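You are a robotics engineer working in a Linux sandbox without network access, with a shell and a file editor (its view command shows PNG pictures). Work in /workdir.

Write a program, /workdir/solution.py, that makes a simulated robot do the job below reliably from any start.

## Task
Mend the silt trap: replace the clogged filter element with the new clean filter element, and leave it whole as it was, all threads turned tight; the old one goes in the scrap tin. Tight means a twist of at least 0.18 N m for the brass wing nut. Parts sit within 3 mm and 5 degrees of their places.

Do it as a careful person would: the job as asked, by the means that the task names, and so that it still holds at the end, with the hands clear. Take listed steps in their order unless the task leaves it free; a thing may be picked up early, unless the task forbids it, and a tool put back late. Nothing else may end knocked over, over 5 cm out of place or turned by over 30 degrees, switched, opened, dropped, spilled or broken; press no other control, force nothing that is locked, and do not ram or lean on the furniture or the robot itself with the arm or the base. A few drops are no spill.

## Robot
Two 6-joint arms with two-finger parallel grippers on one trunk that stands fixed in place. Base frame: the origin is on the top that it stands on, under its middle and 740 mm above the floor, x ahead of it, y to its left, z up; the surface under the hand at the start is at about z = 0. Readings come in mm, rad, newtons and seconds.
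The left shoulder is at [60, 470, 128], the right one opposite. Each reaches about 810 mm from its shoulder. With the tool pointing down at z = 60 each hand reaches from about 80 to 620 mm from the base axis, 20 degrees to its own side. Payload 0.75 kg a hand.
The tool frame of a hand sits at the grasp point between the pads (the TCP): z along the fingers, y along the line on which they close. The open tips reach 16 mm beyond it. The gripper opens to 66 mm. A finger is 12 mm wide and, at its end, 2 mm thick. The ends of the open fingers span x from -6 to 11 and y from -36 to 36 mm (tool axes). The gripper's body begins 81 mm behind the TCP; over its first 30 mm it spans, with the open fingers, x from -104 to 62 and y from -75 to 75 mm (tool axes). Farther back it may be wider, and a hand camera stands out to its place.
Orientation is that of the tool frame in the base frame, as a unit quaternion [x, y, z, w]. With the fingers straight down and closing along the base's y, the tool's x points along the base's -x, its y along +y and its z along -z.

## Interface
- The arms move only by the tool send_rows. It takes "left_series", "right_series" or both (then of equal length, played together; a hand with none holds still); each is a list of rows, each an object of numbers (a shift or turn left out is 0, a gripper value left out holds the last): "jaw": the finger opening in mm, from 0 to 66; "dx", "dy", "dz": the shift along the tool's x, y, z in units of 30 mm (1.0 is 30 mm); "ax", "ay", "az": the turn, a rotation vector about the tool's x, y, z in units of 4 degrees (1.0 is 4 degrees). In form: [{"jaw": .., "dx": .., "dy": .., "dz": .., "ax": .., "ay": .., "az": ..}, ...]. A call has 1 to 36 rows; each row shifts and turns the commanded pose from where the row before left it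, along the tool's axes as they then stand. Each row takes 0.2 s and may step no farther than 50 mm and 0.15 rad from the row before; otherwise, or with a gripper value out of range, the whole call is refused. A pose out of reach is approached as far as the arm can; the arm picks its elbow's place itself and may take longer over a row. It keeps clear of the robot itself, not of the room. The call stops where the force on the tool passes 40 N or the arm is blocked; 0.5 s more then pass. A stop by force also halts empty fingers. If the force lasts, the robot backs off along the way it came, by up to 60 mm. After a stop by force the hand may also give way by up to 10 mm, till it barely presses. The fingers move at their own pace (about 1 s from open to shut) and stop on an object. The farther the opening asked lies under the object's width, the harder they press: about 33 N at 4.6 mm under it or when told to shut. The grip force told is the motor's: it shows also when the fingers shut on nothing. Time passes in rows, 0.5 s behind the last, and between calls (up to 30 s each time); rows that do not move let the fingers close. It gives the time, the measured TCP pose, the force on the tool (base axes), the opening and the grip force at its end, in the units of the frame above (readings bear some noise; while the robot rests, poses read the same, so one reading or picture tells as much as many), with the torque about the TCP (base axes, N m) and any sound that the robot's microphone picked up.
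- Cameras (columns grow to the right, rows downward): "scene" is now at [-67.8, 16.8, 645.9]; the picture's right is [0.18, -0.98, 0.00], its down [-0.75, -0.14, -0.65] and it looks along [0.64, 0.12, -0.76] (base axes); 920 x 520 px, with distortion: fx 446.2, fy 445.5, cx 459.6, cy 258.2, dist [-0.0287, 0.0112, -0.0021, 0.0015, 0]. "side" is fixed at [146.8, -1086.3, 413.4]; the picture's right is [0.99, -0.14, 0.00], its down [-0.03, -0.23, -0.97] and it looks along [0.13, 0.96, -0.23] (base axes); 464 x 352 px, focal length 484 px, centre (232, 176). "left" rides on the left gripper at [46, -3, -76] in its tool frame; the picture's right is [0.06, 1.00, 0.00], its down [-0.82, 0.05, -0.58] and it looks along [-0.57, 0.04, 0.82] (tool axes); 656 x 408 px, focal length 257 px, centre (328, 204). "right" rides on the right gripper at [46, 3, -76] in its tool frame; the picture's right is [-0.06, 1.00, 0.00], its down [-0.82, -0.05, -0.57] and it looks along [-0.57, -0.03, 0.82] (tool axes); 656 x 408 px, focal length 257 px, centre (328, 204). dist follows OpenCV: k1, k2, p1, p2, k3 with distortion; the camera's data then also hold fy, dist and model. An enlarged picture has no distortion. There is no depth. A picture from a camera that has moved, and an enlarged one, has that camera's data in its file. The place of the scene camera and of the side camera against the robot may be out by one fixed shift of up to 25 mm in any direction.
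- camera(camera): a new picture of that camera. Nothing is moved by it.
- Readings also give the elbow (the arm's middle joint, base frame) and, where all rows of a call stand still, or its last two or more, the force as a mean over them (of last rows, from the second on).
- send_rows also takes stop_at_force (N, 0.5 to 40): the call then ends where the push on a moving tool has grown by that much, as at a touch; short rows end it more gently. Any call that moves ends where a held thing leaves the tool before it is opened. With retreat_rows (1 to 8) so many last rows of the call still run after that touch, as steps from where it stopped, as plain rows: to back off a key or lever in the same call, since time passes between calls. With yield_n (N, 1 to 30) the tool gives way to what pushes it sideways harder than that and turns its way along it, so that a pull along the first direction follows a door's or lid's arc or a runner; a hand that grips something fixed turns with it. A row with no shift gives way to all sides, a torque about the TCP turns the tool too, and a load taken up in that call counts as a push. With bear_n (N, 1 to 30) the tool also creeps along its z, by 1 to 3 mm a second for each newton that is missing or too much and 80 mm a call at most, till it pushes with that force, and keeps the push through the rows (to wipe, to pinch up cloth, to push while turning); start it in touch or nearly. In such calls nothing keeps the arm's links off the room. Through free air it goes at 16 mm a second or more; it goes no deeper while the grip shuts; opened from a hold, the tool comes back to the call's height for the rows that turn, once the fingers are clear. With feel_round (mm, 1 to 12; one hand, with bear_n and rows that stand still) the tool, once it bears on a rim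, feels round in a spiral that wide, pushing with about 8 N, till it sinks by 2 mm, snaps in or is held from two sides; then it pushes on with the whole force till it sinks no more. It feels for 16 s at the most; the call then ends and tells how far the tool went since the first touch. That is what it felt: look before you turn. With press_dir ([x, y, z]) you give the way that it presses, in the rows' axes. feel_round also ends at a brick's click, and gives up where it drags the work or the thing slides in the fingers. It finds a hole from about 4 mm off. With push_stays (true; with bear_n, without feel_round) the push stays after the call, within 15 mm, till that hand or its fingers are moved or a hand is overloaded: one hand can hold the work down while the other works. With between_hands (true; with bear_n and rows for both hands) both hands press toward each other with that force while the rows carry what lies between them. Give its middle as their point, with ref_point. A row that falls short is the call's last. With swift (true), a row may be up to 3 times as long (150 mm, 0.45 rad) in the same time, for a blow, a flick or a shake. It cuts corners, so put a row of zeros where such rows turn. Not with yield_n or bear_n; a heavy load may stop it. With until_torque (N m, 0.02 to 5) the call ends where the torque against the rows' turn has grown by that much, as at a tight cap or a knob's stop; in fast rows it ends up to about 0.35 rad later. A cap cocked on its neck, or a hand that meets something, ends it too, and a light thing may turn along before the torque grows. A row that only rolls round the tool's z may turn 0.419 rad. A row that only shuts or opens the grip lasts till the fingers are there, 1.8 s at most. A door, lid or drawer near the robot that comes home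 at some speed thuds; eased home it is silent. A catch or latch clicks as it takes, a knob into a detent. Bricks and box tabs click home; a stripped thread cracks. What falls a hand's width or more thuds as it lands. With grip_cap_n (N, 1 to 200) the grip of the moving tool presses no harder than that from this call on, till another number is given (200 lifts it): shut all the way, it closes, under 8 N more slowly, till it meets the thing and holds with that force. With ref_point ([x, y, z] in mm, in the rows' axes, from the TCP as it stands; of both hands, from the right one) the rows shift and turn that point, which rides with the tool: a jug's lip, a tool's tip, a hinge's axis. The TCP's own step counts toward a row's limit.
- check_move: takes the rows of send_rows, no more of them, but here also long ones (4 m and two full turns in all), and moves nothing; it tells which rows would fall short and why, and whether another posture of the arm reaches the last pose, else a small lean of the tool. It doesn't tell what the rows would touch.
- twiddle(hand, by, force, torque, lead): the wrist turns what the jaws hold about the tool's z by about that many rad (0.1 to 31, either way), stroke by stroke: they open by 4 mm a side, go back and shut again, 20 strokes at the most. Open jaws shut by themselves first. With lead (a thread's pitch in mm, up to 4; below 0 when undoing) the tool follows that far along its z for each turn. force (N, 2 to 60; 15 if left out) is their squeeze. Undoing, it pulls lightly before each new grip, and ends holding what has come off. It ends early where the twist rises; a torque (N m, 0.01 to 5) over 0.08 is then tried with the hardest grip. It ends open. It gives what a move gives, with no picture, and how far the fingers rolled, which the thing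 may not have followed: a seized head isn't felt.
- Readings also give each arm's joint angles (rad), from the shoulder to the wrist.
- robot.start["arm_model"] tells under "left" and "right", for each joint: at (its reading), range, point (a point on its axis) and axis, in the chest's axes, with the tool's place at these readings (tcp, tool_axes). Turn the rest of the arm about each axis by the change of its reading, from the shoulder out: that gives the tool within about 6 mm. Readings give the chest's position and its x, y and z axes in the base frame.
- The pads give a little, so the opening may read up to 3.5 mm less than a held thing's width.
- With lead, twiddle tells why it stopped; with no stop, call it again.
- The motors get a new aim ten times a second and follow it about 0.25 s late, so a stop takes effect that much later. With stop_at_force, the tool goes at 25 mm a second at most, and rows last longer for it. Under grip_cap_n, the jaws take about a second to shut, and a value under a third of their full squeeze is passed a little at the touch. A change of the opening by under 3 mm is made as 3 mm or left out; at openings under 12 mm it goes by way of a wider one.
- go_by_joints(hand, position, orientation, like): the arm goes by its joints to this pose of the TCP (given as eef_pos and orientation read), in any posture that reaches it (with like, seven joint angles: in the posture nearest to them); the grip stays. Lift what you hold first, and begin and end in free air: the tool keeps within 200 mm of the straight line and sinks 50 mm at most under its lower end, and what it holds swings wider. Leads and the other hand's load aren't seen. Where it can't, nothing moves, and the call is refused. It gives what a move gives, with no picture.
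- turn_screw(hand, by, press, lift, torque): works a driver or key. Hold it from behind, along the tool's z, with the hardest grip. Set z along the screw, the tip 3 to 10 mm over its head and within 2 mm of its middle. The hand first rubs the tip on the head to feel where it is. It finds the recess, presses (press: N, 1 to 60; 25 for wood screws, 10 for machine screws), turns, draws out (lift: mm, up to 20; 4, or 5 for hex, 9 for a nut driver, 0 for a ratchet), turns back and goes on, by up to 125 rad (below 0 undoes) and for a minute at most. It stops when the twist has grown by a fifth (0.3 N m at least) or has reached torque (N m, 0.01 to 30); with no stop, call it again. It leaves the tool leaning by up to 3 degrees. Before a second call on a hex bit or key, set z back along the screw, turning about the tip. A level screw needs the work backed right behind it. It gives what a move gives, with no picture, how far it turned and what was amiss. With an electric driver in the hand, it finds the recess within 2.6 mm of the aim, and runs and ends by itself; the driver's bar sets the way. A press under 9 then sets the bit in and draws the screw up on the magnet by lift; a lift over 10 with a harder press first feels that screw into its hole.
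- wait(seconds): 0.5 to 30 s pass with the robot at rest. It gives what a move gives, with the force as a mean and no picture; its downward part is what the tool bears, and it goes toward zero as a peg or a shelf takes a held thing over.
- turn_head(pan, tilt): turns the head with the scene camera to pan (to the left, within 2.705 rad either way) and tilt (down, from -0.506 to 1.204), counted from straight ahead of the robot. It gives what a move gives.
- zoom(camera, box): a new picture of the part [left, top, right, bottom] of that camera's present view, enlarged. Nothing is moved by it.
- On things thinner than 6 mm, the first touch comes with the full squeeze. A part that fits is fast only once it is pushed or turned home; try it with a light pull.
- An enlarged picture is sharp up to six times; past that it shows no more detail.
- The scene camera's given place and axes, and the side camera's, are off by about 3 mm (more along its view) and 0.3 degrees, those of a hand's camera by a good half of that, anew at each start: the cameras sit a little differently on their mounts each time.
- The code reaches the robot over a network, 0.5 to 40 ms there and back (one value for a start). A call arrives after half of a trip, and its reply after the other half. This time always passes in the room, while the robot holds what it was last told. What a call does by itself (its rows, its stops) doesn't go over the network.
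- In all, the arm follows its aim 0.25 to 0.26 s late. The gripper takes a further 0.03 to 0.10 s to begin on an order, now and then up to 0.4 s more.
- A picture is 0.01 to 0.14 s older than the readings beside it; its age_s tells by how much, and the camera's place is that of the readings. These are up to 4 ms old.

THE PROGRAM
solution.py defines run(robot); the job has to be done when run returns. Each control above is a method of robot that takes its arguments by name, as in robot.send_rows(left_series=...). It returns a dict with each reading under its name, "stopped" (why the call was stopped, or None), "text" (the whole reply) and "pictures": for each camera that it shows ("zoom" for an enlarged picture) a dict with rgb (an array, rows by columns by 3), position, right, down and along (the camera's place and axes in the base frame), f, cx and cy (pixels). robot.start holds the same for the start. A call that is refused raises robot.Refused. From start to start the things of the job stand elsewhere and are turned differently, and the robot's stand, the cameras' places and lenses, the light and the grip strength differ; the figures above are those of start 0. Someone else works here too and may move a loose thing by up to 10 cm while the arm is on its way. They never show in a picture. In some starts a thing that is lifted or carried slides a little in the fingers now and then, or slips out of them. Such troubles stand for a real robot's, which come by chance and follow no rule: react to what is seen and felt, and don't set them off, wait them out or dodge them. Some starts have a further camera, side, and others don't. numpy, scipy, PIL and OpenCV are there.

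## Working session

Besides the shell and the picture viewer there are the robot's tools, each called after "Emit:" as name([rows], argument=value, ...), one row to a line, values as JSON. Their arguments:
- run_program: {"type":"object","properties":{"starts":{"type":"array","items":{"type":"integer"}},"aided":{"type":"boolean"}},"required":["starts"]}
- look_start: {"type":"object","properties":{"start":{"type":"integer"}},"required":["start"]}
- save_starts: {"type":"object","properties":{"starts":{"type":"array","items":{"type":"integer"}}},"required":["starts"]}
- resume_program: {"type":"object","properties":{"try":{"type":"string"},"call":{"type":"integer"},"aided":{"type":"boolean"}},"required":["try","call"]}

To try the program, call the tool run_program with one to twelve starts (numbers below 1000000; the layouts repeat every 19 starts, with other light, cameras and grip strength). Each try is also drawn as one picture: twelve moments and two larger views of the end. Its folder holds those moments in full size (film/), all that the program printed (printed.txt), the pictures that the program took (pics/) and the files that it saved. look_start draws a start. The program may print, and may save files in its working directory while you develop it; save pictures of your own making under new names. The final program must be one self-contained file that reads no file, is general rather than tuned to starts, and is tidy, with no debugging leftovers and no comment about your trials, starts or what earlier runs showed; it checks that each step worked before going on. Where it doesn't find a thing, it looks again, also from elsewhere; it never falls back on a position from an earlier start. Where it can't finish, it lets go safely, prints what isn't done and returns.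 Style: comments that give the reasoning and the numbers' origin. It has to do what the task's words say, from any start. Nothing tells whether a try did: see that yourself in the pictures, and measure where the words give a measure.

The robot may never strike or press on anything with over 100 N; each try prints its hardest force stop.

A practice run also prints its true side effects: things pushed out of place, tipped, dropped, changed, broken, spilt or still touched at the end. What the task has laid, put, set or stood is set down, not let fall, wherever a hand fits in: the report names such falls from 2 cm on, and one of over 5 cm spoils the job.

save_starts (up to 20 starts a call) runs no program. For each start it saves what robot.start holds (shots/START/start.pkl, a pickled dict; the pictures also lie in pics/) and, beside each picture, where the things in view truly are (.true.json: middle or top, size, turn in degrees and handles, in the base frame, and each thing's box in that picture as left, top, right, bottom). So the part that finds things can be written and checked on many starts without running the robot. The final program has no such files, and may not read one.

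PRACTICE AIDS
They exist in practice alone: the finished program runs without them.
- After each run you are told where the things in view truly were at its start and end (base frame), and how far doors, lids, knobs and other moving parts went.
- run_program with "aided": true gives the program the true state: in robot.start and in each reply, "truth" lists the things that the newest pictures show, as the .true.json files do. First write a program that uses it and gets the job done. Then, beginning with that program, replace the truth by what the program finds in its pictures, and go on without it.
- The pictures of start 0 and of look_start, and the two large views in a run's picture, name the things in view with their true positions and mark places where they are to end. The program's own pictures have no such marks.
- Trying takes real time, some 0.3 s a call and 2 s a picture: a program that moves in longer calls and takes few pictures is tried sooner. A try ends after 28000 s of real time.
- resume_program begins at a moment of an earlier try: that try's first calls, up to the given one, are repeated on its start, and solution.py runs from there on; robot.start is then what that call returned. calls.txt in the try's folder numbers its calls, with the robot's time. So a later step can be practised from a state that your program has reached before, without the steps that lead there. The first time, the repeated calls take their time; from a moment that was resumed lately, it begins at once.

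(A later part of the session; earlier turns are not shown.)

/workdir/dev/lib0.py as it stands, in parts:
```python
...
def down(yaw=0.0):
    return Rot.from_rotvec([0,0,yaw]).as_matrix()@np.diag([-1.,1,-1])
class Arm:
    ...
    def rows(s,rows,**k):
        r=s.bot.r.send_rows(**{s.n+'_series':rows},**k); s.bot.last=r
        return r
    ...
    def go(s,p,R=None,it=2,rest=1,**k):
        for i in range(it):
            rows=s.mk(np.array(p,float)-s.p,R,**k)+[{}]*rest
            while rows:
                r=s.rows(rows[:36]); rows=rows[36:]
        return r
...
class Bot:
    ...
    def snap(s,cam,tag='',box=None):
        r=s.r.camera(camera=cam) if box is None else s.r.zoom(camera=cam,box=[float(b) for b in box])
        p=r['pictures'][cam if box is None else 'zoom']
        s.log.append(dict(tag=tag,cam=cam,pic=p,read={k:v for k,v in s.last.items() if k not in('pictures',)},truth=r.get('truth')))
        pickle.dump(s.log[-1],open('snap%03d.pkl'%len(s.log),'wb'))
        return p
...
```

```bash
cd /workdir; cat >> dev/lib0.py <<'E'
def fk(m,q,chest=np.array([0,0,128.])):
    R=np.eye(3); t=np.zeros(3); J=[]
    for j in range(7):
        a=np.array(m['axis'][j],float)
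        if not a.any(): J.append((np.zeros(3),np.zeros(3))); continue
        a/=np.linalg.norm(a); p=np.array(m['point'][j],float)
        J.append((R@a,R@p+t+chest))
        Rj=Rot.from_rotvec(a*(q[j]-m['at'][j])).as_matrix()
        t=t+R@(p-Rj@p); R=R@Rj
    P=R@np.array(m['tcp'])+t+chest
    Jm=np.array([np.r_[np.cross(a,P-o),a] for a,o in J]).T
    return P, R@Rot.from_matrix(np.array(m['tool_axes']).T).as_matrix(), Jm
def ik(m,p,R,q0):
    q=np.array(q0,float)
    for i in range(30):
        P,Q,J=fk(m,q)
        e=np.r_[p-P,200*Rot.from_matrix(R@Q.T).as_rotvec()]
        J=J*np.array([1,1,1,200,200,200])[:,None]
        dq=np.linalg.solve(J.T@J+25*np.eye(7),J.T@e)
        q+=dq*min(1,0.3/max(np.abs(dq).max(),1e-9))
        if np.abs(e).max()<1e-3: break
    return q
def row_between(a,b):
    d=a[1].T@(b[0]-a[0])/30; r=np.degrees(Rot.from_matrix(a[1].T@b[1]).as_rotvec())/4
    return dict(zip(('dx','dy','dz','ax','ay','az'),map(float,np.r_[d,r])))
np.set_printoptions(suppress=True,precision=4,linewidth=200)
E
cat > dev/e2.py <<'E'
def run(robot):
    b=Bot(robot); L=b.L; R=b.Rr
    R.go([250,-300,270],down(),it=1)
    m=robot.start['arm_model']['left']
    p=np.array([285,60,215.]); 
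    b.last=robot.go_by_joints(hand='left',position=p.tolist(),orientation=[0,1,0,0]); L.st('gbj')
    qc=ik(m,p,down(),L.q); print(qc)
    log=[]
    def rec(tag):
        P,Q,J=fk(m,L.q); l=b.last
        W=np.r_[np.array(l.get('left_mean force',l['left_ft_force']))/1000,l['left_torque']]
        log.append((tag,qc.copy(),L.q,J.T@W,L.p,l['time_s']))
        print(tag,l['time_s'],'qc-q',((qc-L.q)*1000).round(1)[[0,1,3,4,5,6]],'tau',(J.T@W).round(2)[[0,1,3,4,5,6]],'q',L.q[[0,1,3,4,5,6]])
    rec('0')
    for i in range(3):
        b.last=robot.wait(seconds=2); rec('wait')
    def to(q,extra=[]):
        nonlocal qc
        r=row_between(fk(m,qc),fk(m,q)); qc=q.copy()
        L.rows([r]+extra)
    q0=qc.copy()
    for j,st in ((0,.004),(1,.008),(3,.008),(4,.008),(5,.008),(6,.008)):
        for k in list(range(1,6))+list(range(4,-6,-1))+list(range(-4,1)):
            q=q0.copy(); q[j]+=k*st; to(q); rec('j%d %d'%(j,k))
    for i in range(3):
        b.last=robot.wait(seconds=2); rec('wait')
    for i in range(2):
        L.rows([{}]*5); rec('still')
    for jw in (44,20,66):
        L.rows([{'jaw':jw}]); rec('jaw')
    for i in range(2):
        L.rows([{}]*5); rec('still')
    pickle.dump(log,open('log.pkl','wb'))
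E
cat dev/lib0.py dev/e2.py > solution.py
```

```text
(no output)
```

Emit:
run_program(starts=[0])

```text
start 0: the program ran to its end; ended at 115 s after 135 calls; force stops 0; side effects: none; picture: runs/004_start0/film.png
truly, at the start (base frame, mm): clean filter element middle [197.0, 343.0, 38.0], turned -175.0 degrees; silt trap bowl middle [285.0, 30.0, 90.0], turned -90.0 degrees; brass wing nut middle [285.0, 30.0, 141.0], turned -90.0 degrees; scrap tin top [320.0, -160.0, 13.0], turned -90.0 degrees; silt trap head middle [285.0, 30.0, 80.0], turned -90.0 degrees; scrap tin middle [320.0, -160.0, 24.0], turned -90.0 degrees; silt trap board middle [340.0, 50.0, 5.0], turned -90.0 degrees; silt trap leaflet middle [680.0, 80.0, 133.0], turned -85.0 degrees
truly, at the end (base frame, mm): clean filter element middle [197.0, 343.0, 38.0], turned -175.0 degrees; silt trap bowl middle [285.0, 30.0, 90.0], turned -90.0 degrees; brass wing nut middle [285.0, 30.0, 141.0], turned -90.0 degrees; scrap tin top [320.0, -160.0, 13.0], turned -90.0 degrees; silt trap head middle [285.0, 30.0, 80.0], turned -90.0 degrees; silt trap board middle [340.0, 50.0, 5.0], turned -90.0 degrees; scrap tin middle [320.0, -160.0, 24.0], turned -90.0 degrees; jar of marmalade middle [610.0, -450.0, 170.0], turned 170.0 degrees; silt trap leaflet middle [680.0, 80.0, 133.0], turned -85.0 degrees
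.6 qc-q [ -3.2 -16.8  -4.7   2.6   1.5 -10. ] tau [ 0.01  0.41  1.42  0.09  0.88 -0.  ] q [ 1.072  0.408  1.077 -0.002  1.677  1.054]
j6 -4 93.3 qc-q [ -3.2 -16.8  -4.7  -1.4  -0.5  -2. ] tau [ 0.05  1.6   3.53 -0.04  2.01  0.07] q [1.072 0.408 1.077 0.002 1.679 1.038]
j6 -5 94.0 qc-q [ -3.2 -16.8  -4.7   0.6  -2.5  -5. ] tau [-0.06  0.33  1.64  0.05  1.13  0.03] q [1.072 0.408 1.077 0.    1.681 1.033]
j6 -4 94.7 qc-q [ -3.2 -16.8  -6.7   0.6   2.5   3. ] tau [ 0.   -0.48 -1.12  0.05 -0.77 -0.05] q [1.072 0.408 1.079 0.    1.676 1.033]
j6 -3 95.5 qc-q [ -3.2 -16.8  -6.7   0.6   1.5   2. ] tau [-0.35  0.69  1.45 -0.08  0.71 -0.03] q [1.072 0.408 1.079 0.    1.677 1.042]
j6 -2 96.2 qc-q [ -3.2 -16.8  -6.7   0.6   1.5   1. ] tau [ 0.21  0.31  1.63  0.16  1.14 -0.07] q [1.072 0.408 1.079 0.    1.677 1.051]
j6 -1 96.9 qc-q [ -3.2 -16.8  -6.7   2.6   1.5   4. ] tau [-0.25 -0.82 -1.21 -0.06 -0.63 -0.03] q [ 1.072  0.408  1.079 -0.002  1.677  1.056]
j6 0 97.6 qc-q [ -3.2 -16.8  -6.7   2.6   1.5   7. ] tau [-0.12  0.8   1.61 -0.01  0.84 -0.05] q [ 1.072  0.408  1.079 -0.002  1.677  1.061]
wait 100.1 qc-q [ -3.2 -16.8  -4.7   2.6   1.5   5. ] tau [-0.11  0.46  1.35  0.04  0.82 -0.01] q [ 1.072  0.408  1.077 -0.002  1.677  1.063]
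wait 102.6 qc-q [ -3.2 -16.8  -4.7   2.6   1.5   5. ] tau [-0.08  0.43  1.14  0.02  0.67 -0.06] q [ 1.072  0.408  1.077 -0.002  1.677  1.063]
wait 105.1 qc-q [ -3.2 -16.8  -4.7   2.6   1.5   5. ] tau [-0.24  0.15  0.86 -0.03  0.61  0.01] q [ 1.072  0.408  1.077 -0.002  1.677  1.063]
still 106.6 qc-q [ -3.2 -18.8  -4.7   2.6   1.5   5. ] tau [ 0.01  0.13  0.68  0.07  0.47 -0.01] q [ 1.072  0.41   1.077 -0.002  1.677  1.063]
still 108.1 qc-q [ -3.2 -18.8  -4.7   2.6   1.5   5. ] tau [-0.04  0.17  0.68  0.01  0.45 -0.03] q [ 1.072  0.41   1.077 -0.002  1.677  1.063]
jaw 109.2 qc-q [ -3.2 -18.8  -4.7   0.6   1.5   2. ] tau [ 0.14  0.13  0.43  0.11  0.24 -0.04] q [1.072 0.41  1.077 0.    1.677 1.066]
jaw 110.4 qc-q [ -3.2 -18.8  -4.7   0.6  -0.5   2. ] tau [ 0.05 -0.57 -0.93  0.12 -0.51 -0.02] q [1.072 0.41  1.077 0.    1.679 1.066]
jaw 111.7 qc-q [ -3.2 -18.8  -4.7   0.6  -0.5   2. ] tau [ 0.02 -0.64 -1.23  0.07 -0.77 -0.02] q [1.072 0.41  1.077 0.    1.679 1.066]
still 113.2 qc-q [ -3.2 -18.8  -4.7   2.6  -0.5   2. ] tau [-0.03 -0.68 -1.11  0.08 -0.62 -0.  ] q [ 1.072  0.41   1.077 -0.002  1.679  1.066]
still 114.7 qc-q [ -3.2 -18.8  -4.7   2.6  -0.5   2. ] tau [ 0.05 -0.47 -0.82  0.09 -0.47 -0.03] q [ 1.072  0.41   1.077 -0.002  1.679  1.066]
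```

```bash
cd /workdir; head -112 runs/004_start0/printed.txt
```

```text
gbj t 3.8 [284.6  64.  209.1] [1.15 0.57 0.  ] F [-6.7 11.9 -5.7] T [0.32, 0.21, 0.0] w 65.9 0.1 q [1.065 0.393 0.    1.091 0.    1.681 1.063] None
[1.0688 0.3912 0.     1.0723 0.0006 1.6785 1.068 ]
0 3.8 qc-q [  3.8  -1.8 -18.7   0.6  -2.5   5. ] tau [ 0.04  1.93  4.43  0.05  3.08 -0.  ] q [1.065 0.393 1.091 0.    1.681 1.063]
wait 6.3 qc-q [  0.8  -4.8 -13.7   0.6  -0.5   2. ] tau [-0.24  1.37  4.18 -0.01  3.15 -0.  ] q [1.068 0.396 1.086 0.    1.679 1.066]
wait 8.8 qc-q [  0.8  -4.8 -11.7   0.6  -0.5   2. ] tau [-0.18  0.92  3.31 -0.02  2.59 -0.02] q [1.068 0.396 1.084 0.    1.679 1.066]
wait 11.3 qc-q [  0.8  -4.8 -11.7   0.6  -0.5   2. ] tau [-0.12  0.6   2.61 -0.01  2.11 -0.04] q [1.068 0.396 1.084 0.    1.679 1.066]
j0 1 12.0 qc-q [  0.8  -6.8 -11.7   0.6  -0.5  -2. ] tau [ 0.1  -0.06  1.32  0.1   1.35 -0.01] q [1.072 0.398 1.084 0.    1.679 1.07 ]
j0 2 12.7 qc-q [ 4.8 -6.8 -9.7 -1.4 -0.5 -0. ] tau [-0.88  1.87  4.89 -0.44  3.22  0.05] q [1.072 0.398 1.082 0.002 1.679 1.068]
j0 3 13.4 qc-q [ 5.8 -8.8 -7.7 -2.4 -0.5 -0. ] tau [-0.41  0.96  2.8  -0.26  1.88  0.01] q [1.075 0.4   1.08  0.003 1.679 1.068]
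j0 4 14.1 qc-q [ 2.8 -8.8 -7.7 -1.4  1.5 -0. ] tau [-0.05 -0.45 -0.25  0.07  0.28 -0.01] q [1.082 0.4   1.08  0.002 1.677 1.068]
j0 5 14.8 qc-q [ 4.8 -8.8 -7.7 -1.4  1.5 -0. ] tau [-0.48  1.15  2.95 -0.16  1.97 -0.02] q [1.084 0.4   1.08  0.002 1.677 1.068]
j0 4 15.6 qc-q [ 0.8 -8.8 -7.7 -1.4  1.5 -0. ] tau [-0.21  1.02  2.77 -0.06  1.89 -0.02] q [1.084 0.4   1.08  0.002 1.677 1.068]
j0 3 16.3 qc-q [-1.2 -8.8 -7.7 -1.4  1.5  2. ] tau [-0.02 -0.45  0.36  0.09  0.79  0.06] q [1.082 0.4   1.08  0.002 1.677 1.066]
j0 2 17.0 qc-q [-2.2 -8.8 -7.7  0.6  1.5  2. ] tau [ 0.52 -0.84  0.15  0.3   0.87 -0.01] q [1.079 0.4   1.08  0.    1.677 1.066]
j0 1 17.7 qc-q [-4.2 -8.8 -7.7  0.6  2.5  2. ] tau [ 0.28 -0.86 -0.45  0.18  0.32 -0.03] q [1.077 0.4   1.08  0.    1.676 1.066]
j0 0 18.4 qc-q [-1.2 -8.8 -7.7  0.6  1.5  3. ] tau [0.18 1.19 3.71 0.01 2.38 0.02] q [1.07  0.4   1.08  0.    1.677 1.065]
j0 -1 19.1 qc-q [-3.2 -9.8 -7.7  0.6 -0.5  2. ] tau [ 0.21 -0.12  0.46  0.14  0.64 -0.04] q [1.068 0.401 1.08  0.    1.679 1.066]
j0 -2 19.9 qc-q [-4.2 -9.8 -7.7  0.6 -0.5  2. ] tau [0.29 0.18 1.97 0.2  1.71 0.01] q [1.065 0.401 1.08  0.    1.679 1.066]
j0 -3 20.6 qc-q [-6.2 -9.8 -7.7  0.6 -0.5  2. ] tau [ 0.44  0.1   1.09  0.21  1.03 -0.07] q [1.063 0.401 1.08  0.    1.679 1.066]
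j0 -4 21.4 qc-q [-5.2 -9.8 -7.7  0.6 -0.5  2. ] tau [ 0.01 -0.84 -0.89  0.07 -0.13  0.04] q [1.058 0.401 1.08  0.    1.679 1.066]
j0 -5 22.1 qc-q [-5.2 -9.8 -7.7  0.6 -0.5  2. ] tau [ 0.32  0.6   2.07  0.23  1.58 -0.02] q [1.054 0.401 1.08  0.    1.679 1.066]
j0 -4 22.8 qc-q [-1.2 -9.8 -7.7  0.6 -0.5 -2. ] tau [-0.28  0.35  1.46 -0.04  1.21 -0.04] q [1.054 0.401 1.08  0.    1.679 1.07 ]
j0 -3 23.5 qc-q [ 0.8 -9.8 -7.7  0.6 -0.5 -2. ] tau [-0.4   0.39  1.97 -0.13  1.63  0.03] q [1.056 0.401 1.08  0.    1.679 1.07 ]
j0 -2 24.2 qc-q [ 1.8 -9.8 -7.7  0.6 -0.5 -2. ] tau [-0.35 -0.64 -0.69 -0.07 -0.08 -0.01] q [1.059 0.401 1.08  0.    1.679 1.07 ]
j0 -1 24.9 qc-q [ 1.8 -9.8 -7.7  0.6 -0.5 -2. ] tau [-0.27  0.2   1.96 -0.04  1.67 -0.02] q [1.063 0.401 1.08  0.    1.679 1.07 ]
j0 0 25.6 qc-q [ 0.8 -9.8 -6.7  2.6 -0.5 -4. ] tau [-0.31 -0.16  0.88 -0.06  0.97 -0.02] q [ 1.068  0.401  1.079 -0.002  1.679  1.072]
j1 1 26.3 qc-q [ 0.8 -7.8 -7.7  0.6  2.5 -2. ] tau [0.23 0.82 3.1  0.02 2.06 0.01] q [1.068 0.407 1.08  0.    1.676 1.07 ]
j1 2 27.1 qc-q [ 0.8 -0.8 -7.7  0.6  4.5 -2. ] tau [-0.23 -1.58 -1.33 -0.16 -0.03  0.02] q [1.068 0.408 1.08  0.    1.674 1.07 ]
j1 3 27.8 qc-q [ 0.8 -1.8 -7.7  0.6  4.5 -2. ] tau [ 0.22 -0.56  0.8   0.12  1.03 -0.  ] q [1.068 0.417 1.08  0.    1.674 1.07 ]
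j1 4 28.5 qc-q [ 0.8 -2.8 -7.7  0.6  2.5 -2. ] tau [-0.2  -0.32  1.34 -0.05  1.36  0.01] q [1.068 0.426 1.08  0.    1.676 1.07 ]
j1 5 29.2 qc-q [ 0.8 -3.8 -7.7  0.6  2.5 -2. ] tau [ 0.1   0.02  1.52  0.04  1.19 -0.02] q [1.068 0.435 1.08  0.    1.676 1.07 ]
j1 4 29.9 qc-q [  0.8 -12.8  -4.7   0.6  -2.5  -2. ] tau [-0.41 -0.36 -0.16 -0.1   0.28 -0.05] q [1.068 0.436 1.077 0.    1.681 1.07 ]
j1 3 30.6 qc-q [  0.8 -20.8  -4.7   0.6  -2.5  -2. ] tau [ 0.08  0.5   0.24 -0.01 -0.06 -0.05] q [1.068 0.436 1.077 0.    1.681 1.07 ]
j1 2 31.3 qc-q [  0.8 -28.8  -4.7   0.6  -2.5  -2. ] tau [ 0.06 -0.28 -1.58 -0.06 -1.13  0.  ] q [1.068 0.436 1.077 0.    1.681 1.07 ]
j1 1 32.0 qc-q [  0.8 -36.8  -4.7   0.6  -0.5  -4. ] tau [ 0.06 -0.57 -3.71  0.1  -2.75 -0.02] q [1.068 0.436 1.077 0.    1.679 1.072]
j1 0 32.7 qc-q [  0.8 -44.8  -4.7   0.6  -0.5  -4. ] tau [-0.05  1.46 -0.92  0.05 -1.89 -0.02] q [1.068 0.436 1.077 0.    1.679 1.072]
j1 -1 33.5 qc-q [  0.8 -44.8  -4.7   0.6   1.5  -4. ] tau [ 0.06  1.37 -0.5   0.01 -1.44  0.02] q [1.068 0.428 1.077 0.    1.677 1.072]
j1 -2 34.2 qc-q [  0.8 -45.8  -4.7   0.6   1.5  -4. ] tau [-0.13  1.72 -0.38 -0.05 -1.49  0.03] q [1.068 0.421 1.077 0.    1.677 1.072]
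j1 -3 34.9 qc-q [  0.8 -47.8  -2.7   0.6  -2.5  -4. ] tau [ 0.18  2.71  1.52  0.07 -0.42 -0.03] q [1.068 0.415 1.075 0.    1.681 1.072]
j1 -4 35.6 qc-q [  0.8 -47.8  -2.7   0.6  -3.5  -4. ] tau [-0.11  1.76 -0.17 -0.03 -1.24 -0.02] q [1.068 0.407 1.075 0.    1.682 1.072]
j1 -5 36.3 qc-q [  0.8 -44.8  -2.7   0.6  -3.5  -4. ] tau [-0.3   1.49 -0.59 -0.16 -1.56 -0.02] q [1.068 0.396 1.075 0.    1.682 1.072]
j1 -4 37.0 qc-q [  0.8 -36.8  -2.7   0.6  -3.5  -4. ] tau [ 0.23  0.87 -1.04  0.07 -1.24  0.01] q [1.068 0.396 1.075 0.    1.682 1.072]
j1 -3 37.7 qc-q [  0.8 -28.8  -2.7   0.6  -0.5  -4. ] tau [ 0.28 -0.65 -1.49  0.04 -0.86  0.  ] q [1.068 0.396 1.075 0.    1.679 1.072]
j1 -2 38.4 qc-q [  0.8 -20.8  -2.7   0.6  -0.5  -4. ] tau [ 0.34 -0.22 -0.27  0.11  0.01 -0.01] q [1.068 0.396 1.075 0.    1.679 1.072]
j1 -1 39.1 qc-q [  0.8 -12.8  -2.7   0.6  -0.5  -4. ] tau [-0.41 -0.93 -1.56 -0.11 -0.66 -0.  ] q [1.068 0.396 1.075 0.    1.679 1.072]
j1 0 39.9 qc-q [ 0.8 -4.8 -2.7  0.6  1.5 -2. ] tau [ 0.02 -1.55 -0.8  -0.08  0.21  0.05] q [1.068 0.396 1.075 0.    1.677 1.07 ]
j3 1 40.6 qc-q [ 0.8 -4.8  3.3  0.6  1.5 -2. ] tau [ 0.08 -2.13 -1.88  0.02 -0.54  0.  ] q [1.068 0.396 1.077 0.    1.677 1.07 ]
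j3 2 41.3 qc-q [ 0.8 -6.8  4.3  0.6  1.5 -4. ] tau [-0.02 -1.7  -1.56  0.05 -0.59 -0.01] q [1.068 0.398 1.084 0.    1.677 1.072]
j3 3 42.0 qc-q [ 0.8 -8.8  7.3  0.6 -0.5 -4. ] tau [-0.25 -1.14 -0.77 -0.07 -0.25 -0.05] q [1.068 0.4   1.089 0.    1.679 1.072]
j3 4 42.7 qc-q [-1.2 -9.8  1.3  0.6 -2.5 -4. ] tau [-0.07 -1.68 -1.54 -0.04 -0.39 -0.02] q [1.07  0.401 1.103 0.    1.681 1.072]
j3 5 43.4 qc-q [-1.2 -9.8  5.3  0.6 -3.5 -4. ] tau [-0.31 -0.2   0.8  -0.17  0.59 -0.02] q [1.07  0.401 1.107 0.    1.682 1.072]
j3 4 44.1 qc-q [-1.2 -9.8 -2.7 -2.4 -3.5 -4. ] tau [ 0.24 -1.83 -2.21  0.04 -0.66  0.03] q [1.07  0.401 1.107 0.003 1.682 1.072]
j3 3 45.0 qc-q [-1.2 -9.8 -6.7 -1.4 -3.5 -4. ] tau [-0.1   0.45  2.15  0.08  1.59 -0.01] q [1.07  0.401 1.103 0.002 1.682 1.072]
j3 2 45.8 qc-q [ -1.2  -9.8 -14.7  -1.4  -2.5  -4. ] tau [0.18 1.29 2.65 0.06 1.73 0.  ] q [1.07  0.401 1.103 0.002 1.681 1.072]
j3 1 46.5 qc-q [ -1.2  -9.8 -17.7  -1.4   1.5  -4. ] tau [-0.15  1.52  3.56 -0.14  2.46  0.02] q [1.07  0.401 1.098 0.002 1.677 1.072]
j3 0 47.2 qc-q [-1.2 -9.8 -9.7 -1.4 -2.5 -4. ] tau [ 0.07  0.73  2.43 -0.02  1.82  0.01] q [1.07  0.401 1.082 0.002 1.681 1.072]
j3 -1 47.9 qc-q [ -1.2  -9.8 -10.7  -1.4  -2.5  -4. ] tau [-0.08  2.45  4.79 -0.05  2.82  0.  ] q [1.07  0.401 1.075 0.002 1.681 1.072]
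j3 -2 48.6 qc-q [-1.2 -9.8 -9.7 -1.4 -2.5 -2. ] tau [-0.08  1.58  4.46 -0.03  2.99  0.02] q [1.07  0.401 1.066 0.002 1.681 1.07 ]
j3 -3 49.3 qc-q [-1.2 -9.8 -9.7 -1.4 -2.5 -2. ] tau [-0.46  1.8   4.45 -0.17  2.9  -0.01] q [1.07  0.401 1.058 0.002 1.681 1.07 ]
j3 -4 50.1 qc-q [ -1.2 -11.8  -8.7  -1.4  -2.5  -2. ] tau [ 0.38  1.87  4.5   0.17  2.93 -0.01] q [1.07  0.403 1.049 0.002 1.681 1.07 ]
j3 -5 50.8 qc-q [ -1.2 -11.8 -12.7  -1.4  -2.5  -2. ] tau [0.21 1.75 4.34 0.12 2.97 0.  ] q [1.07  0.403 1.045 0.002 1.681 1.07 ]
j3 -4 51.5 qc-q [ -1.2 -11.8  -4.7  -1.4   4.5  -2. ] tau [-0.09 -2.2  -3.08 -0.04 -1.3   0.02] q [1.07  0.403 1.045 0.002 1.674 1.07 ]
j3 -3 52.2 qc-q [ -1.2 -11.8   1.3   0.6   2.5  -2. ] tau [ 0.13 -1.09 -0.98 -0.01 -0.37  0.04] q [1.07  0.403 1.047 0.    1.676 1.07 ]
j3 -2 52.9 qc-q [ -1.2 -11.8   4.3   0.6   1.5  -4. ] tau [-0.37 -1.84 -2.25 -0.16 -1.12 -0.01] q [1.07  0.403 1.052 0.    1.677 1.072]
j3 -1 53.6 qc-q [ -1.2 -11.8  -1.7  -1.4   1.5  -4. ] tau [ 0.02 -1.65 -2.5   0.01 -1.19 -0.03] q [1.07  0.403 1.066 0.002 1.677 1.072]
j3 0 54.3 qc-q [ -1.2 -11.8   0.3  -1.4   1.5  -4. ] tau [ 0.39 -1.85 -2.67  0.1  -1.28 -0.02] q [1.07  0.403 1.072 0.002 1.677 1.072]
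j4 1 55.0 qc-q [ -1.2 -11.8   0.3   6.6   1.5  -4. ] tau [-0.26 -1.09 -1.12 -0.18 -0.4   0.  ] q [1.07  0.403 1.072 0.002 1.677 1.072]
j4 2 55.8 qc-q [ -1.2 -11.8  -2.7   4.6   1.5  -4. ] tau [ 0.26 -1.86 -2.76  0.07 -1.26 -0.02] q [1.07  0.403 1.075 0.012 1.677 1.072]
j4 3 56.5 qc-q [ -1.2 -11.8  -2.7   0.6   1.5  -4. ] tau [-0.2  -0.79 -1.14 -0.13 -0.65  0.02] q [1.07  0.403 1.075 0.024 1.677 1.072]
j4 4 57.2 qc-q [ -1.2 -11.8  -2.7   4.6   1.5  -4. ] tau [ 0.25 -1.67 -2.03  0.06 -0.79 -0.01] q [1.07  0.403 1.075 0.028 1.677 1.072]
j4 5 57.9 qc-q [ -1.2 -11.8  -2.7   0.6   1.5  -2. ] tau [ 0.3   0.82  2.6  -0.01  1.59 -0.01] q [1.07  0.403 1.075 0.04  1.677 1.07 ]
j4 4 58.6 qc-q [ -1.2 -11.8  -2.7  -4.4  -2.5  -4. ] tau [0.04 1.69 4.36 0.   2.7  0.02] q [1.07  0.403 1.075 0.037 1.681 1.072]
j4 3 59.3 qc-q [ -1.2 -11.8  -4.7  -3.4   2.5  -4. ] tau [-0.11 -1.75 -2.86  0.06 -1.32 -0.01] q [1.07  0.403 1.077 0.028 1.676 1.072]
j4 2 60.0 qc-q [ -1.2 -11.8  -4.7  -7.4  -0.5  -4. ] tau [0.19 0.92 2.91 0.14 1.83 0.02] q [1.07  0.403 1.077 0.024 1.679 1.072]
j4 1 60.7 qc-q [ -1.2 -13.8  -4.7  -1.4  -2.5  -4. ] tau [0.29 1.84 3.81 0.19 2.14 0.02] q [1.07  0.405 1.077 0.01  1.681 1.072]
j4 0 61.5 qc-q [ -1.2 -13.8  -4.7  -1.4  -0.5  -2. ] tau [-0.09 -1.35 -1.65  0.   -0.47 -0.03] q [1.07  0.405 1.077 0.002 1.679 1.07 ]
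j4 -1 62.2 qc-q [ -1.2 -13.8  -4.7  -9.4  -0.5  -2. ] tau [ 0.22 -0.27  0.15  0.14  0.44 -0.01] q [1.07  0.405 1.077 0.002 1.679 1.07 ]
j4 -2 63.1 qc-q [ -1.2 -13.8  -2.7  -3.4  -3.5  -2. ] tau [ 0.06  0.61  2.42  0.09  1.83 -0.01] q [ 1.07   0.405  1.075 -0.012  1.682  1.07 ]
j4 -3 63.8 qc-q [ -1.2 -13.8  -2.7  -2.4  -2.5  -2. ] tau [ 0.18 -1.37 -1.66  0.14 -0.46 -0.02] q [ 1.07   0.405  1.075 -0.021  1.681  1.07 ]
j4 -4 64.5 qc-q [ -1.2 -13.8  -2.7  -1.4   1.5  -2. ] tau [-0.38 -1.03 -1.79 -0.05 -0.77  0.04] q [ 1.07   0.405  1.075 -0.03   1.677  1.07 ]
j4 -5 65.3 qc-q [ -1.2 -13.8  -2.7  -6.4  -0.5  -2. ] tau [0.16 0.89 2.34 0.2  1.35 0.  ] q [ 1.07   0.405  1.075 -0.033  1.679  1.07 ]
j4 -4 66.0 qc-q [ -1.2 -13.8  -2.7   1.6  -2.5  -2. ] tau [ 0.25 -0.87 -0.11  0.14  0.42 -0.  ] q [ 1.07   0.405  1.075 -0.033  1.681  1.07 ]
j4 -3 66.7 qc-q [ -1.2 -13.8  -2.7   4.6  -2.5  -2. ] tau [-0.1   0.25  1.71 -0.12  1.33 -0.04] q [ 1.07   0.405  1.075 -0.028  1.681  1.07 ]
j4 -2 67.4 qc-q [ -1.2 -13.8  -2.7   7.6  -2.5  -2. ] tau [-0.16  0.05  0.98 -0.16  0.8  -0.02] q [ 1.07   0.405  1.075 -0.023  1.681  1.07 ]
j4 -1 68.2 qc-q [ -1.2 -13.8  -2.7   1.6  -2.5  -2. ] tau [-0.01 -0.5   0.34 -0.08  0.55  0.01] q [ 1.07   0.405  1.075 -0.009  1.681  1.07 ]
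j4 0 69.0 qc-q [ -1.2 -13.8  -2.7   3.6  -2.5  -2. ] tau [-0.17  0.12  1.15 -0.14  0.93 -0.02] q [ 1.07   0.405  1.075 -0.003  1.681  1.07 ]
j5 1 69.7 qc-q [ -1.2 -13.8  -2.7   2.6   2.5  -2. ] tau [-0.08  0.04  0.56 -0.11  0.25 -0.04] q [ 1.07   0.405  1.075 -0.002  1.684  1.07 ]
j5 2 70.4 qc-q [ -1.2 -13.8  -2.7   2.6   8.5  -2. ] tau [-0.37 -1.34 -2.19 -0.25 -1.44  0.01] q [ 1.07   0.405  1.075 -0.002  1.686  1.07 ]
j5 3 71.1 qc-q [ -1.2 -13.8  -2.7   2.6   4.5  -2. ] tau [-0.03 -0.17  0.58 -0.03  0.38  0.01] q [ 1.07   0.405  1.075 -0.002  1.698  1.07 ]
j5 4 71.8 qc-q [ -1.2 -15.8  -2.7   0.6  10.5  -2. ] tau [-0.38 -1.64 -2.3  -0.24 -1.37 -0.01] q [1.07  0.407 1.075 0.    1.7   1.07 ]
j5 5 72.5 qc-q [ -1.2 -15.8  -4.7   0.6   4.5  -2. ] tau [ 0.07  0.2   1.04  0.06  0.56 -0.05] q [1.07  0.407 1.077 0.    1.714 1.07 ]
j5 4 73.2 qc-q [ -1.2 -15.8  -4.7   0.6  -1.5  -2. ] tau [-0.2  -0.32  0.41 -0.08  0.8   0.02] q [1.07  0.407 1.077 0.    1.712 1.07 ]
j5 3 74.0 qc-q [ -1.2 -15.8  -4.7   0.6  -6.5  -2. ] tau [ 0.15  0.02  0.65  0.06  0.82 -0.02] q [1.07  0.407 1.077 0.    1.709 1.07 ]
j5 2 74.7 qc-q [ -1.2 -15.8  -4.7   0.6  -1.5  -2. ] tau [-0.24 -0.8  -1.21 -0.17 -0.41  0.01] q [1.07  0.407 1.077 0.    1.696 1.07 ]
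j5 1 75.4 qc-q [ -1.2 -15.8  -4.7   0.6  -6.5  -2. ] tau [0.26 0.12 1.23 0.13 1.23 0.03] q [1.07  0.407 1.077 0.    1.693 1.07 ]
j5 0 76.1 qc-q [ -1.2 -15.8  -4.7  -1.4  -2.5  -2. ] tau [ 0.04  0.15  0.9  -0.07  0.95  0.03] q [1.07  0.407 1.077 0.002 1.681 1.07 ]
j5 -1 76.8 qc-q [ -1.2 -15.8  -4.7  -1.4  -8.5  -2. ] tau [ 0.    1.74  4.03 -0.    2.8   0.01] q [1.07  0.407 1.077 0.002 1.679 1.07 ]
j5 -2 77.5 qc-q [ -1.2 -15.8  -4.7  -1.4  -4.5  -2. ] tau [ 0.11 -0.97 -0.84 -0.02  0.02  0.02] q [1.07  0.407 1.077 0.002 1.667 1.07 ]
j5 -3 78.2 qc-q [ -1.2 -15.8  -4.7  -1.4 -10.5  -2. ] tau [ 0.02  0.99  3.65 -0.    2.89 -0.01] q [1.07  0.407 1.077 0.002 1.665 1.07 ]
j5 -4 78.9 qc-q [ -1.2 -15.8  -2.7  -2.4  -6.5  -2. ] tau [-0.26  0.43  1.67 -0.16  1.49  0.04] q [1.07  0.407 1.075 0.003 1.653 1.07 ]
j5 -5 79.6 qc-q [ -1.2 -15.8  -2.7  -2.4  -7.5  -2. ] tau [-0.06  0.28  1.65 -0.05  1.55  0.  ] q [1.07  0.407 1.075 0.003 1.646 1.07 ]
j5 -4 80.4 qc-q [ -1.2 -15.8  -6.7  -1.4   4.5  -2. ] tau [-0.32 -2.11 -3.16 -0.06 -1.41 -0.02] q [1.07  0.407 1.079 0.002 1.642 1.07 ]
j5 -3 81.2 qc-q [ -1.2 -15.8  -6.7   2.6   5.5  -2. ] tau [0.13 0.7  1.96 0.15 1.13 0.01] q [ 1.07   0.407  1.079 -0.002  1.649  1.07 ]
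j5 -2 81.9 qc-q [ -1.2 -15.8  -6.7   0.6   4.5  -2. ] tau [-0.09  0.59  2.03 -0.09  1.25  0.01] q [1.07  0.407 1.079 0.    1.658 1.07 ]
j5 -1 82.6 qc-q [ -1.2 -15.8  -6.7   0.6   3.5  -2. ] tau [-0.05  0.88  1.9  -0.12  0.99 -0.02] q [1.07  0.407 1.079 0.    1.667 1.07 ]
j5 0 83.3 qc-q [ -1.2 -15.8  -6.7   0.6   9.5  -2. ] tau [-0.09 -0.73 -1.48 -0.12 -1.02 -0.05] q [1.07  0.407 1.079 0.    1.669 1.07 ]
j6 1 84.0 qc-q [ -1.2 -15.8  -6.7  -1.4  -0.5   1. ] tau [-0.05  1.75  4.3  -0.14  2.59 -0.04] q [1.07  0.407 1.079 0.002 1.679 1.075]
j6 2 84.7 qc-q [ -1.2 -15.8  -4.7   0.6  -0.5   2. ] tau [ 0.48 -0.46 -0.14  0.26  0.2  -0.03] q [1.07  0.407 1.077 0.    1.679 1.082]
j6 3 85.5 qc-q [ -1.2 -15.8  -4.7   0.6  -0.5   5. ] tau [ 0.15 -0.29 -0.26  0.17 -0.01 -0.02] q [1.07  0.407 1.077 0.    1.679 1.087]
j6 4 86.2 qc-q [ -1.2 -16.8  -6.7   0.6   2.5   2. ] tau [-0.57  0.09 -0.07 -0.2  -0.17 -0.07] q [1.07  0.408 1.079 0.    1.676 1.098]
j6 5 86.9 qc-q [ -1.2 -16.8  -6.7   0.6   2.5  -0. ] tau [-0.02  0.38  0.88  0.04  0.45 -0.03] q [1.07  0.408 1.079 0.    1.676 1.108]
j6 4 87.6 qc-q [ -1.2 -16.8  -6.7   2.6   2.5  -7. ] tau [-0.14  0.3   0.78  0.05  0.41  0.02] q [ 1.07   0.408  1.079 -0.002  1.676  1.107]
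```

```bash
cd /workdir; cat > dev/e3.py <<'E'
def run(robot):
    b=Bot(robot)
    T=np.array([t['centre'] for t in robot.start['truth'] if t['name']=='silt trap head'][0])*[1,1,0]
    main,other=(b.L,b.Rr) if T[1]>0 else (b.Rr,b.L)
    log=[]
    st={}
    def gbj(A,p,R):
        b.last=robot.go_by_joints(hand=A.n,position=list(map(float,p)),orientation=Rot.from_matrix(R).as_quat().tolist())
        st[A.n]=ik(robot.start['arm_model'][A.n],np.array(p,float),R,A.q)
    def to(A,q,n=None,rest=0):
        m=robot.start['arm_model'][A.n]; q0=st[A.n]
        n=n or int(max(1,np.abs(q-q0).max()/0.05+1))
        rows=[row_between(fk(m,q0+(q-q0)*i/n),fk(m,q0+(q-q0)*(i+1)/n)) for i in range(n)]+[{}]*rest
        while rows: A.rows(rows[:36]); rows=rows[36:]
        st[A.n]=q.copy()
    def wiggle(A,pics=False):
        q0=st[A.n].copy(); d=np.array([.015,.035,0,-.03,.015,-.02,.015])
        for s in (-1,1,-1):
            to(A,q0+np.array([0,-.02,0,0,0,0,0])+s*d,4,1)
            log.append(dict(arm=A.n,s=s*np.sign(d),qc=st[A.n].copy(),read={k:v for k,v in b.last.items() if k!='pictures'}))
            if pics and len(log)%3!=1:
                p=b.snap(A.n,'zoom',box=[328-164,0,328+164,204])
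        to(A,q0,2)
    def go(A,p,R):
        to(A,ik(robot.start['arm_model'][A.n],np.array(p,float),R,st[A.n]))
    so=1 if other.n=='left' else -1
    gbj(other,[250,so*330,250],down()); wiggle(other)
    for p in ([200,so*300,150],[380,so*230,130],[330,so*250,200],[250,so*330,250]):
        go(other,p,down()); wiggle(other)
    gbj(main,T+[0,0,225],down()); wiggle(main,True); b.snap(main.n,'full')
    for d,rv in (([0,0,200],[0,0,0]),([-15,0,215],[0,0,.5]),([-15,0,215],[0,0,-.5]),([-40,0,210],[0,-.1,0]),([0,-so*90,200],[so*.45,0,0]),([60,0,200],[0,.55,0]),([0,0,220],[0,0,3.0*so])):
        R=Rot.from_rotvec(rv).as_matrix()@down()
        if abs(rv[2])>2:
            q=ik(robot.start['arm_model'][main.n],T+d,down(),st[main.n]); q[6]-=np.pi; to(main,q)
        else: go(main,T+d,R)
        wiggle(main,True)
    pickle.dump(log,open('log.pkl','wb'))
E
cat dev/lib0.py dev/e3.py > solution.py
```

```text
(no output)
```

Emit:
run_program(starts=[0,1,2,4,8,15], aided=true)

```text
start 0: the program ran to its end; ended at 121 s after 84 calls; force stops 0; side effects: none; picture: runs/005_start0/film.png
truly, at the start (base frame, mm): clean filter element middle [197.0, 343.0, 38.0], turned -175.0 degrees; silt trap bowl middle [285.0, 30.0, 90.0], turned -90.0 degrees; brass wing nut middle [285.0, 30.0, 141.0], turned -90.0 degrees; scrap tin top [320.0, -160.0, 13.0], turned -90.0 degrees; silt trap head middle [285.0, 30.0, 80.0], turned -90.0 degrees; scrap tin middle [320.0, -160.0, 24.0], turned -90.0 degrees; silt trap board middle [340.0, 50.0, 5.0], turned -90.0 degrees; silt trap leaflet middle [680.0, 80.0, 133.0], turned -85.0 degrees
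truly, at the end (base frame, mm): clean filter element middle [197.0, 343.0, 38.0], turned -175.0 degrees; silt trap bowl middle [285.0, 30.0, 90.0], turned -90.0 degrees; brass wing nut middle [285.0, 30.0, 141.0], turned -90.0 degrees; scrap tin top [320.0, -160.0, 13.0], turned -90.0 degrees; silt trap head middle [285.0, 30.0, 80.0], turned -90.0 degrees; silt trap board middle [340.0, 50.0, 5.0], turned -90.0 degrees; scrap tin middle [320.0, -160.0, 24.0], turned -90.0 degrees; jar of marmalade middle [610.0, -450.0, 170.0], turned 170.0 degrees; silt trap leaflet middle [680.0, 80.0, 133.0], turned -85.0 degrees

start 1: the program ran to its end; ended at 122 s after 84 calls; force stops 0; side effects: none; picture: runs/005_start1/film.png
truly, at the start (base frame, mm): clean filter element middle [250.0, 259.0, 38.0], turned 78.0 degrees; silt trap bowl middle [285.0, 30.0, 90.0], turned -90.0 degrees; brass wing nut middle [285.0, 30.0, 141.0], turned -90.0 degrees; scrap tin top [320.0, -160.0, 13.0], turned -90.0 degrees; silt trap head middle [285.0, 30.0, 80.0], turned -90.0 degrees; scrap tin middle [320.0, -160.0, 24.0], turned -90.0 degrees; silt trap board middle [340.0, 50.0, 5.0], turned -90.0 degrees; silt trap leaflet middle [686.0, 95.0, 133.0], turned -92.0 degrees
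truly, at the end (base frame, mm): clean filter element middle [250.0, 259.0, 38.0], turned 78.0 degrees; silt trap bowl middle [285.0, 30.0, 90.0], turned -90.0 degrees; brass wing nut middle [285.0, 30.0, 141.0], turned -90.0 degrees; scrap tin top [320.0, -160.0, 13.0], turned -90.0 degrees; silt trap head middle [285.0, 30.0, 80.0], turned -90.0 degrees; silt trap board middle [340.0, 50.0, 5.0], turned -90.0 degrees; scrap tin middle [320.0, -160.0, 24.0], turned -90.0 degrees; jar of marmalade middle [610.0, -450.0, 170.0], turned 170.0 degrees; silt trap leaflet middle [686.0, 95.0, 133.0], turned -92.0 degrees

start 2: the program ran to its end; ended at 121 s after 83 calls; force stops 1, the hardest at 40 N; side effects: none; picture: runs/005_start2/film.png
truly, at the start (base frame, mm): clean filter element middle [221.0, 195.0, 38.0], turned -140.0 degrees; silt trap bowl middle [285.0, -70.0, 90.0], turned -90.0 degrees; brass wing nut middle [285.0, -70.0, 141.0], turned -90.0 degrees; scrap tin top [320.0, -260.0, 13.0], turned -90.0 degrees; silt trap head middle [285.0, -70.0, 80.0], turned -90.0 degrees; scrap tin middle [320.0, -260.0, 24.0], turned -90.0 degrees; silt trap board middle [340.0, -50.0, 5.0], turned -90.0 degrees; silt trap leaflet middle [687.0, -23.0, 133.0], turned -94.0 degrees
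truly, at the end (base frame, mm): clean filter element middle [221.0, 195.0, 38.0], turned -140.0 degrees; silt trap bowl middle [285.0, -70.0, 90.0], turned -90.0 degrees; brass wing nut middle [285.0, -70.0, 141.0], turned -90.0 degrees; scrap tin top [320.0, -260.0, 13.0], turned -90.0 degrees; silt trap head middle [285.0, -70.0, 80.0], turned -90.0 degrees; silt trap board middle [340.0, -50.0, 5.0], turned -90.0 degrees; scrap tin middle [320.0, -260.0, 24.0], turned -90.0 degrees; silt trap leaflet middle [687.0, -23.0, 133.0], turned -94.0 degrees

start 4: the program ran to its end; ended at 118 s after 83 calls; force stops 0; side effects: none; picture: runs/005_start4/film.png
truly, at the start (base frame, mm): clean filter element middle [214.0, 206.0, 38.0], turned 66.0 degrees; silt trap bowl middle [285.0, -70.0, 90.0], turned -90.0 degrees; brass wing nut middle [285.0, -70.0, 141.0], turned -90.0 degrees; scrap tin top [320.0, -260.0, 13.0], turned -90.0 degrees; scrap tin middle [320.0, -260.0, 24.0], turned -90.0 degrees; silt trap head middle [285.0, -70.0, 80.0], turned -90.0 degrees; silt trap board middle [340.0, -50.0, 5.0], turned -90.0 degrees
truly, at the end (base frame, mm): clean filter element middle [214.0, 206.0, 38.0], turned 66.0 degrees; silt trap bowl middle [285.0, -70.0, 90.0], turned -90.0 degrees; brass wing nut middle [285.0, -70.0, 141.0], turned -90.0 degrees; scrap tin top [320.0, -260.0, 13.0], turned -90.0 degrees; silt trap head middle [285.0, -70.0, 80.0], turned -90.0 degrees; silt trap board middle [340.0, -50.0, 5.0], turned -90.0 degrees; scrap tin middle [320.0, -260.0, 24.0], turned -90.0 degrees; silt trap leaflet middle [686.0, -51.0, 133.0], turned -88.0 degrees

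start 8: the program ran to its end; ended at 122 s after 84 calls; force stops 0; side effects: none; picture: runs/005_start8/film.png
truly, at the start (base frame, mm): clean filter element middle [214.0, 237.0, 38.0], turned 82.0 degrees; silt trap bowl middle [285.0, -20.0, 90.0], turned -90.0 degrees; brass wing nut middle [285.0, -20.0, 141.0], turned -90.0 degrees; scrap tin top [320.0, -210.0, 13.0], turned -90.0 degrees; silt trap head middle [285.0, -20.0, 80.0], turned -90.0 degrees; scrap tin middle [320.0, -210.0, 24.0], turned -90.0 degrees; silt trap board middle [340.0, 0.0, 5.0], turned -90.0 degrees; silt trap leaflet middle [681.0, 12.0, 133.0], turned -95.0 degrees
truly, at the end (base frame, mm): clean filter element middle [214.0, 237.0, 38.0], turned 82.0 degrees; silt trap bowl middle [285.0, -20.0, 90.0], turned -90.0 degrees; brass wing nut middle [285.0, -20.0, 141.0], turned -90.0 degrees; scrap tin top [320.0, -210.0, 13.0], turned -90.0 degrees; silt trap head middle [285.0, -20.0, 80.0], turned -90.0 degrees; silt trap board middle [340.0, 0.0, 5.0], turned -90.0 degrees; scrap tin middle [320.0, -210.0, 24.0], turned -90.0 degrees; silt trap leaflet middle [681.0, 12.0, 133.0], turned -95.0 degrees

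start 15: the program ran to its end; ended at 123 s after 84 calls; force stops 0; side effects: none; picture: runs/005_start15/film.png
truly, at the start (base frame, mm): clean filter element middle [146.0, 208.0, 22.0], turned 86.0 degrees; silt trap bowl middle [285.0, 30.0, 90.0], turned -90.0 degrees; brass wing nut middle [285.0, 30.0, 141.0], turned -90.0 degrees; scrap tin top [320.0, -160.0, 13.0], turned -90.0 degrees; silt trap head middle [285.0, 30.0, 80.0], turned -90.0 degrees; scrap tin middle [320.0, -160.0, 24.0], turned -90.0 degrees; silt trap board middle [340.0, 50.0, 5.0], turned -90.0 degrees; silt trap leaflet middle [685.0, 44.0, 133.0], turned -89.0 degrees
truly, at the end (base frame, mm): clean filter element middle [146.0, 208.0, 22.0], turned 86.0 degrees; silt trap bowl middle [285.0, 30.0, 90.0], turned -90.0 degrees; brass wing nut middle [285.0, 30.0, 141.0], turned -90.0 degrees; scrap tin top [320.0, -160.0, 13.0], turned -90.0 degrees; silt trap head middle [285.0, 30.0, 80.0], turned -90.0 degrees; silt trap board middle [340.0, 50.0, 5.0], turned -90.0 degrees; scrap tin middle [320.0, -160.0, 24.0], turned -90.0 degrees; jar of marmalade middle [610.0, -450.0, 170.0], turned 170.0 degrees; silt trap leaflet middle [685.0, 44.0, 133.0], turned -89.0 degrees
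```

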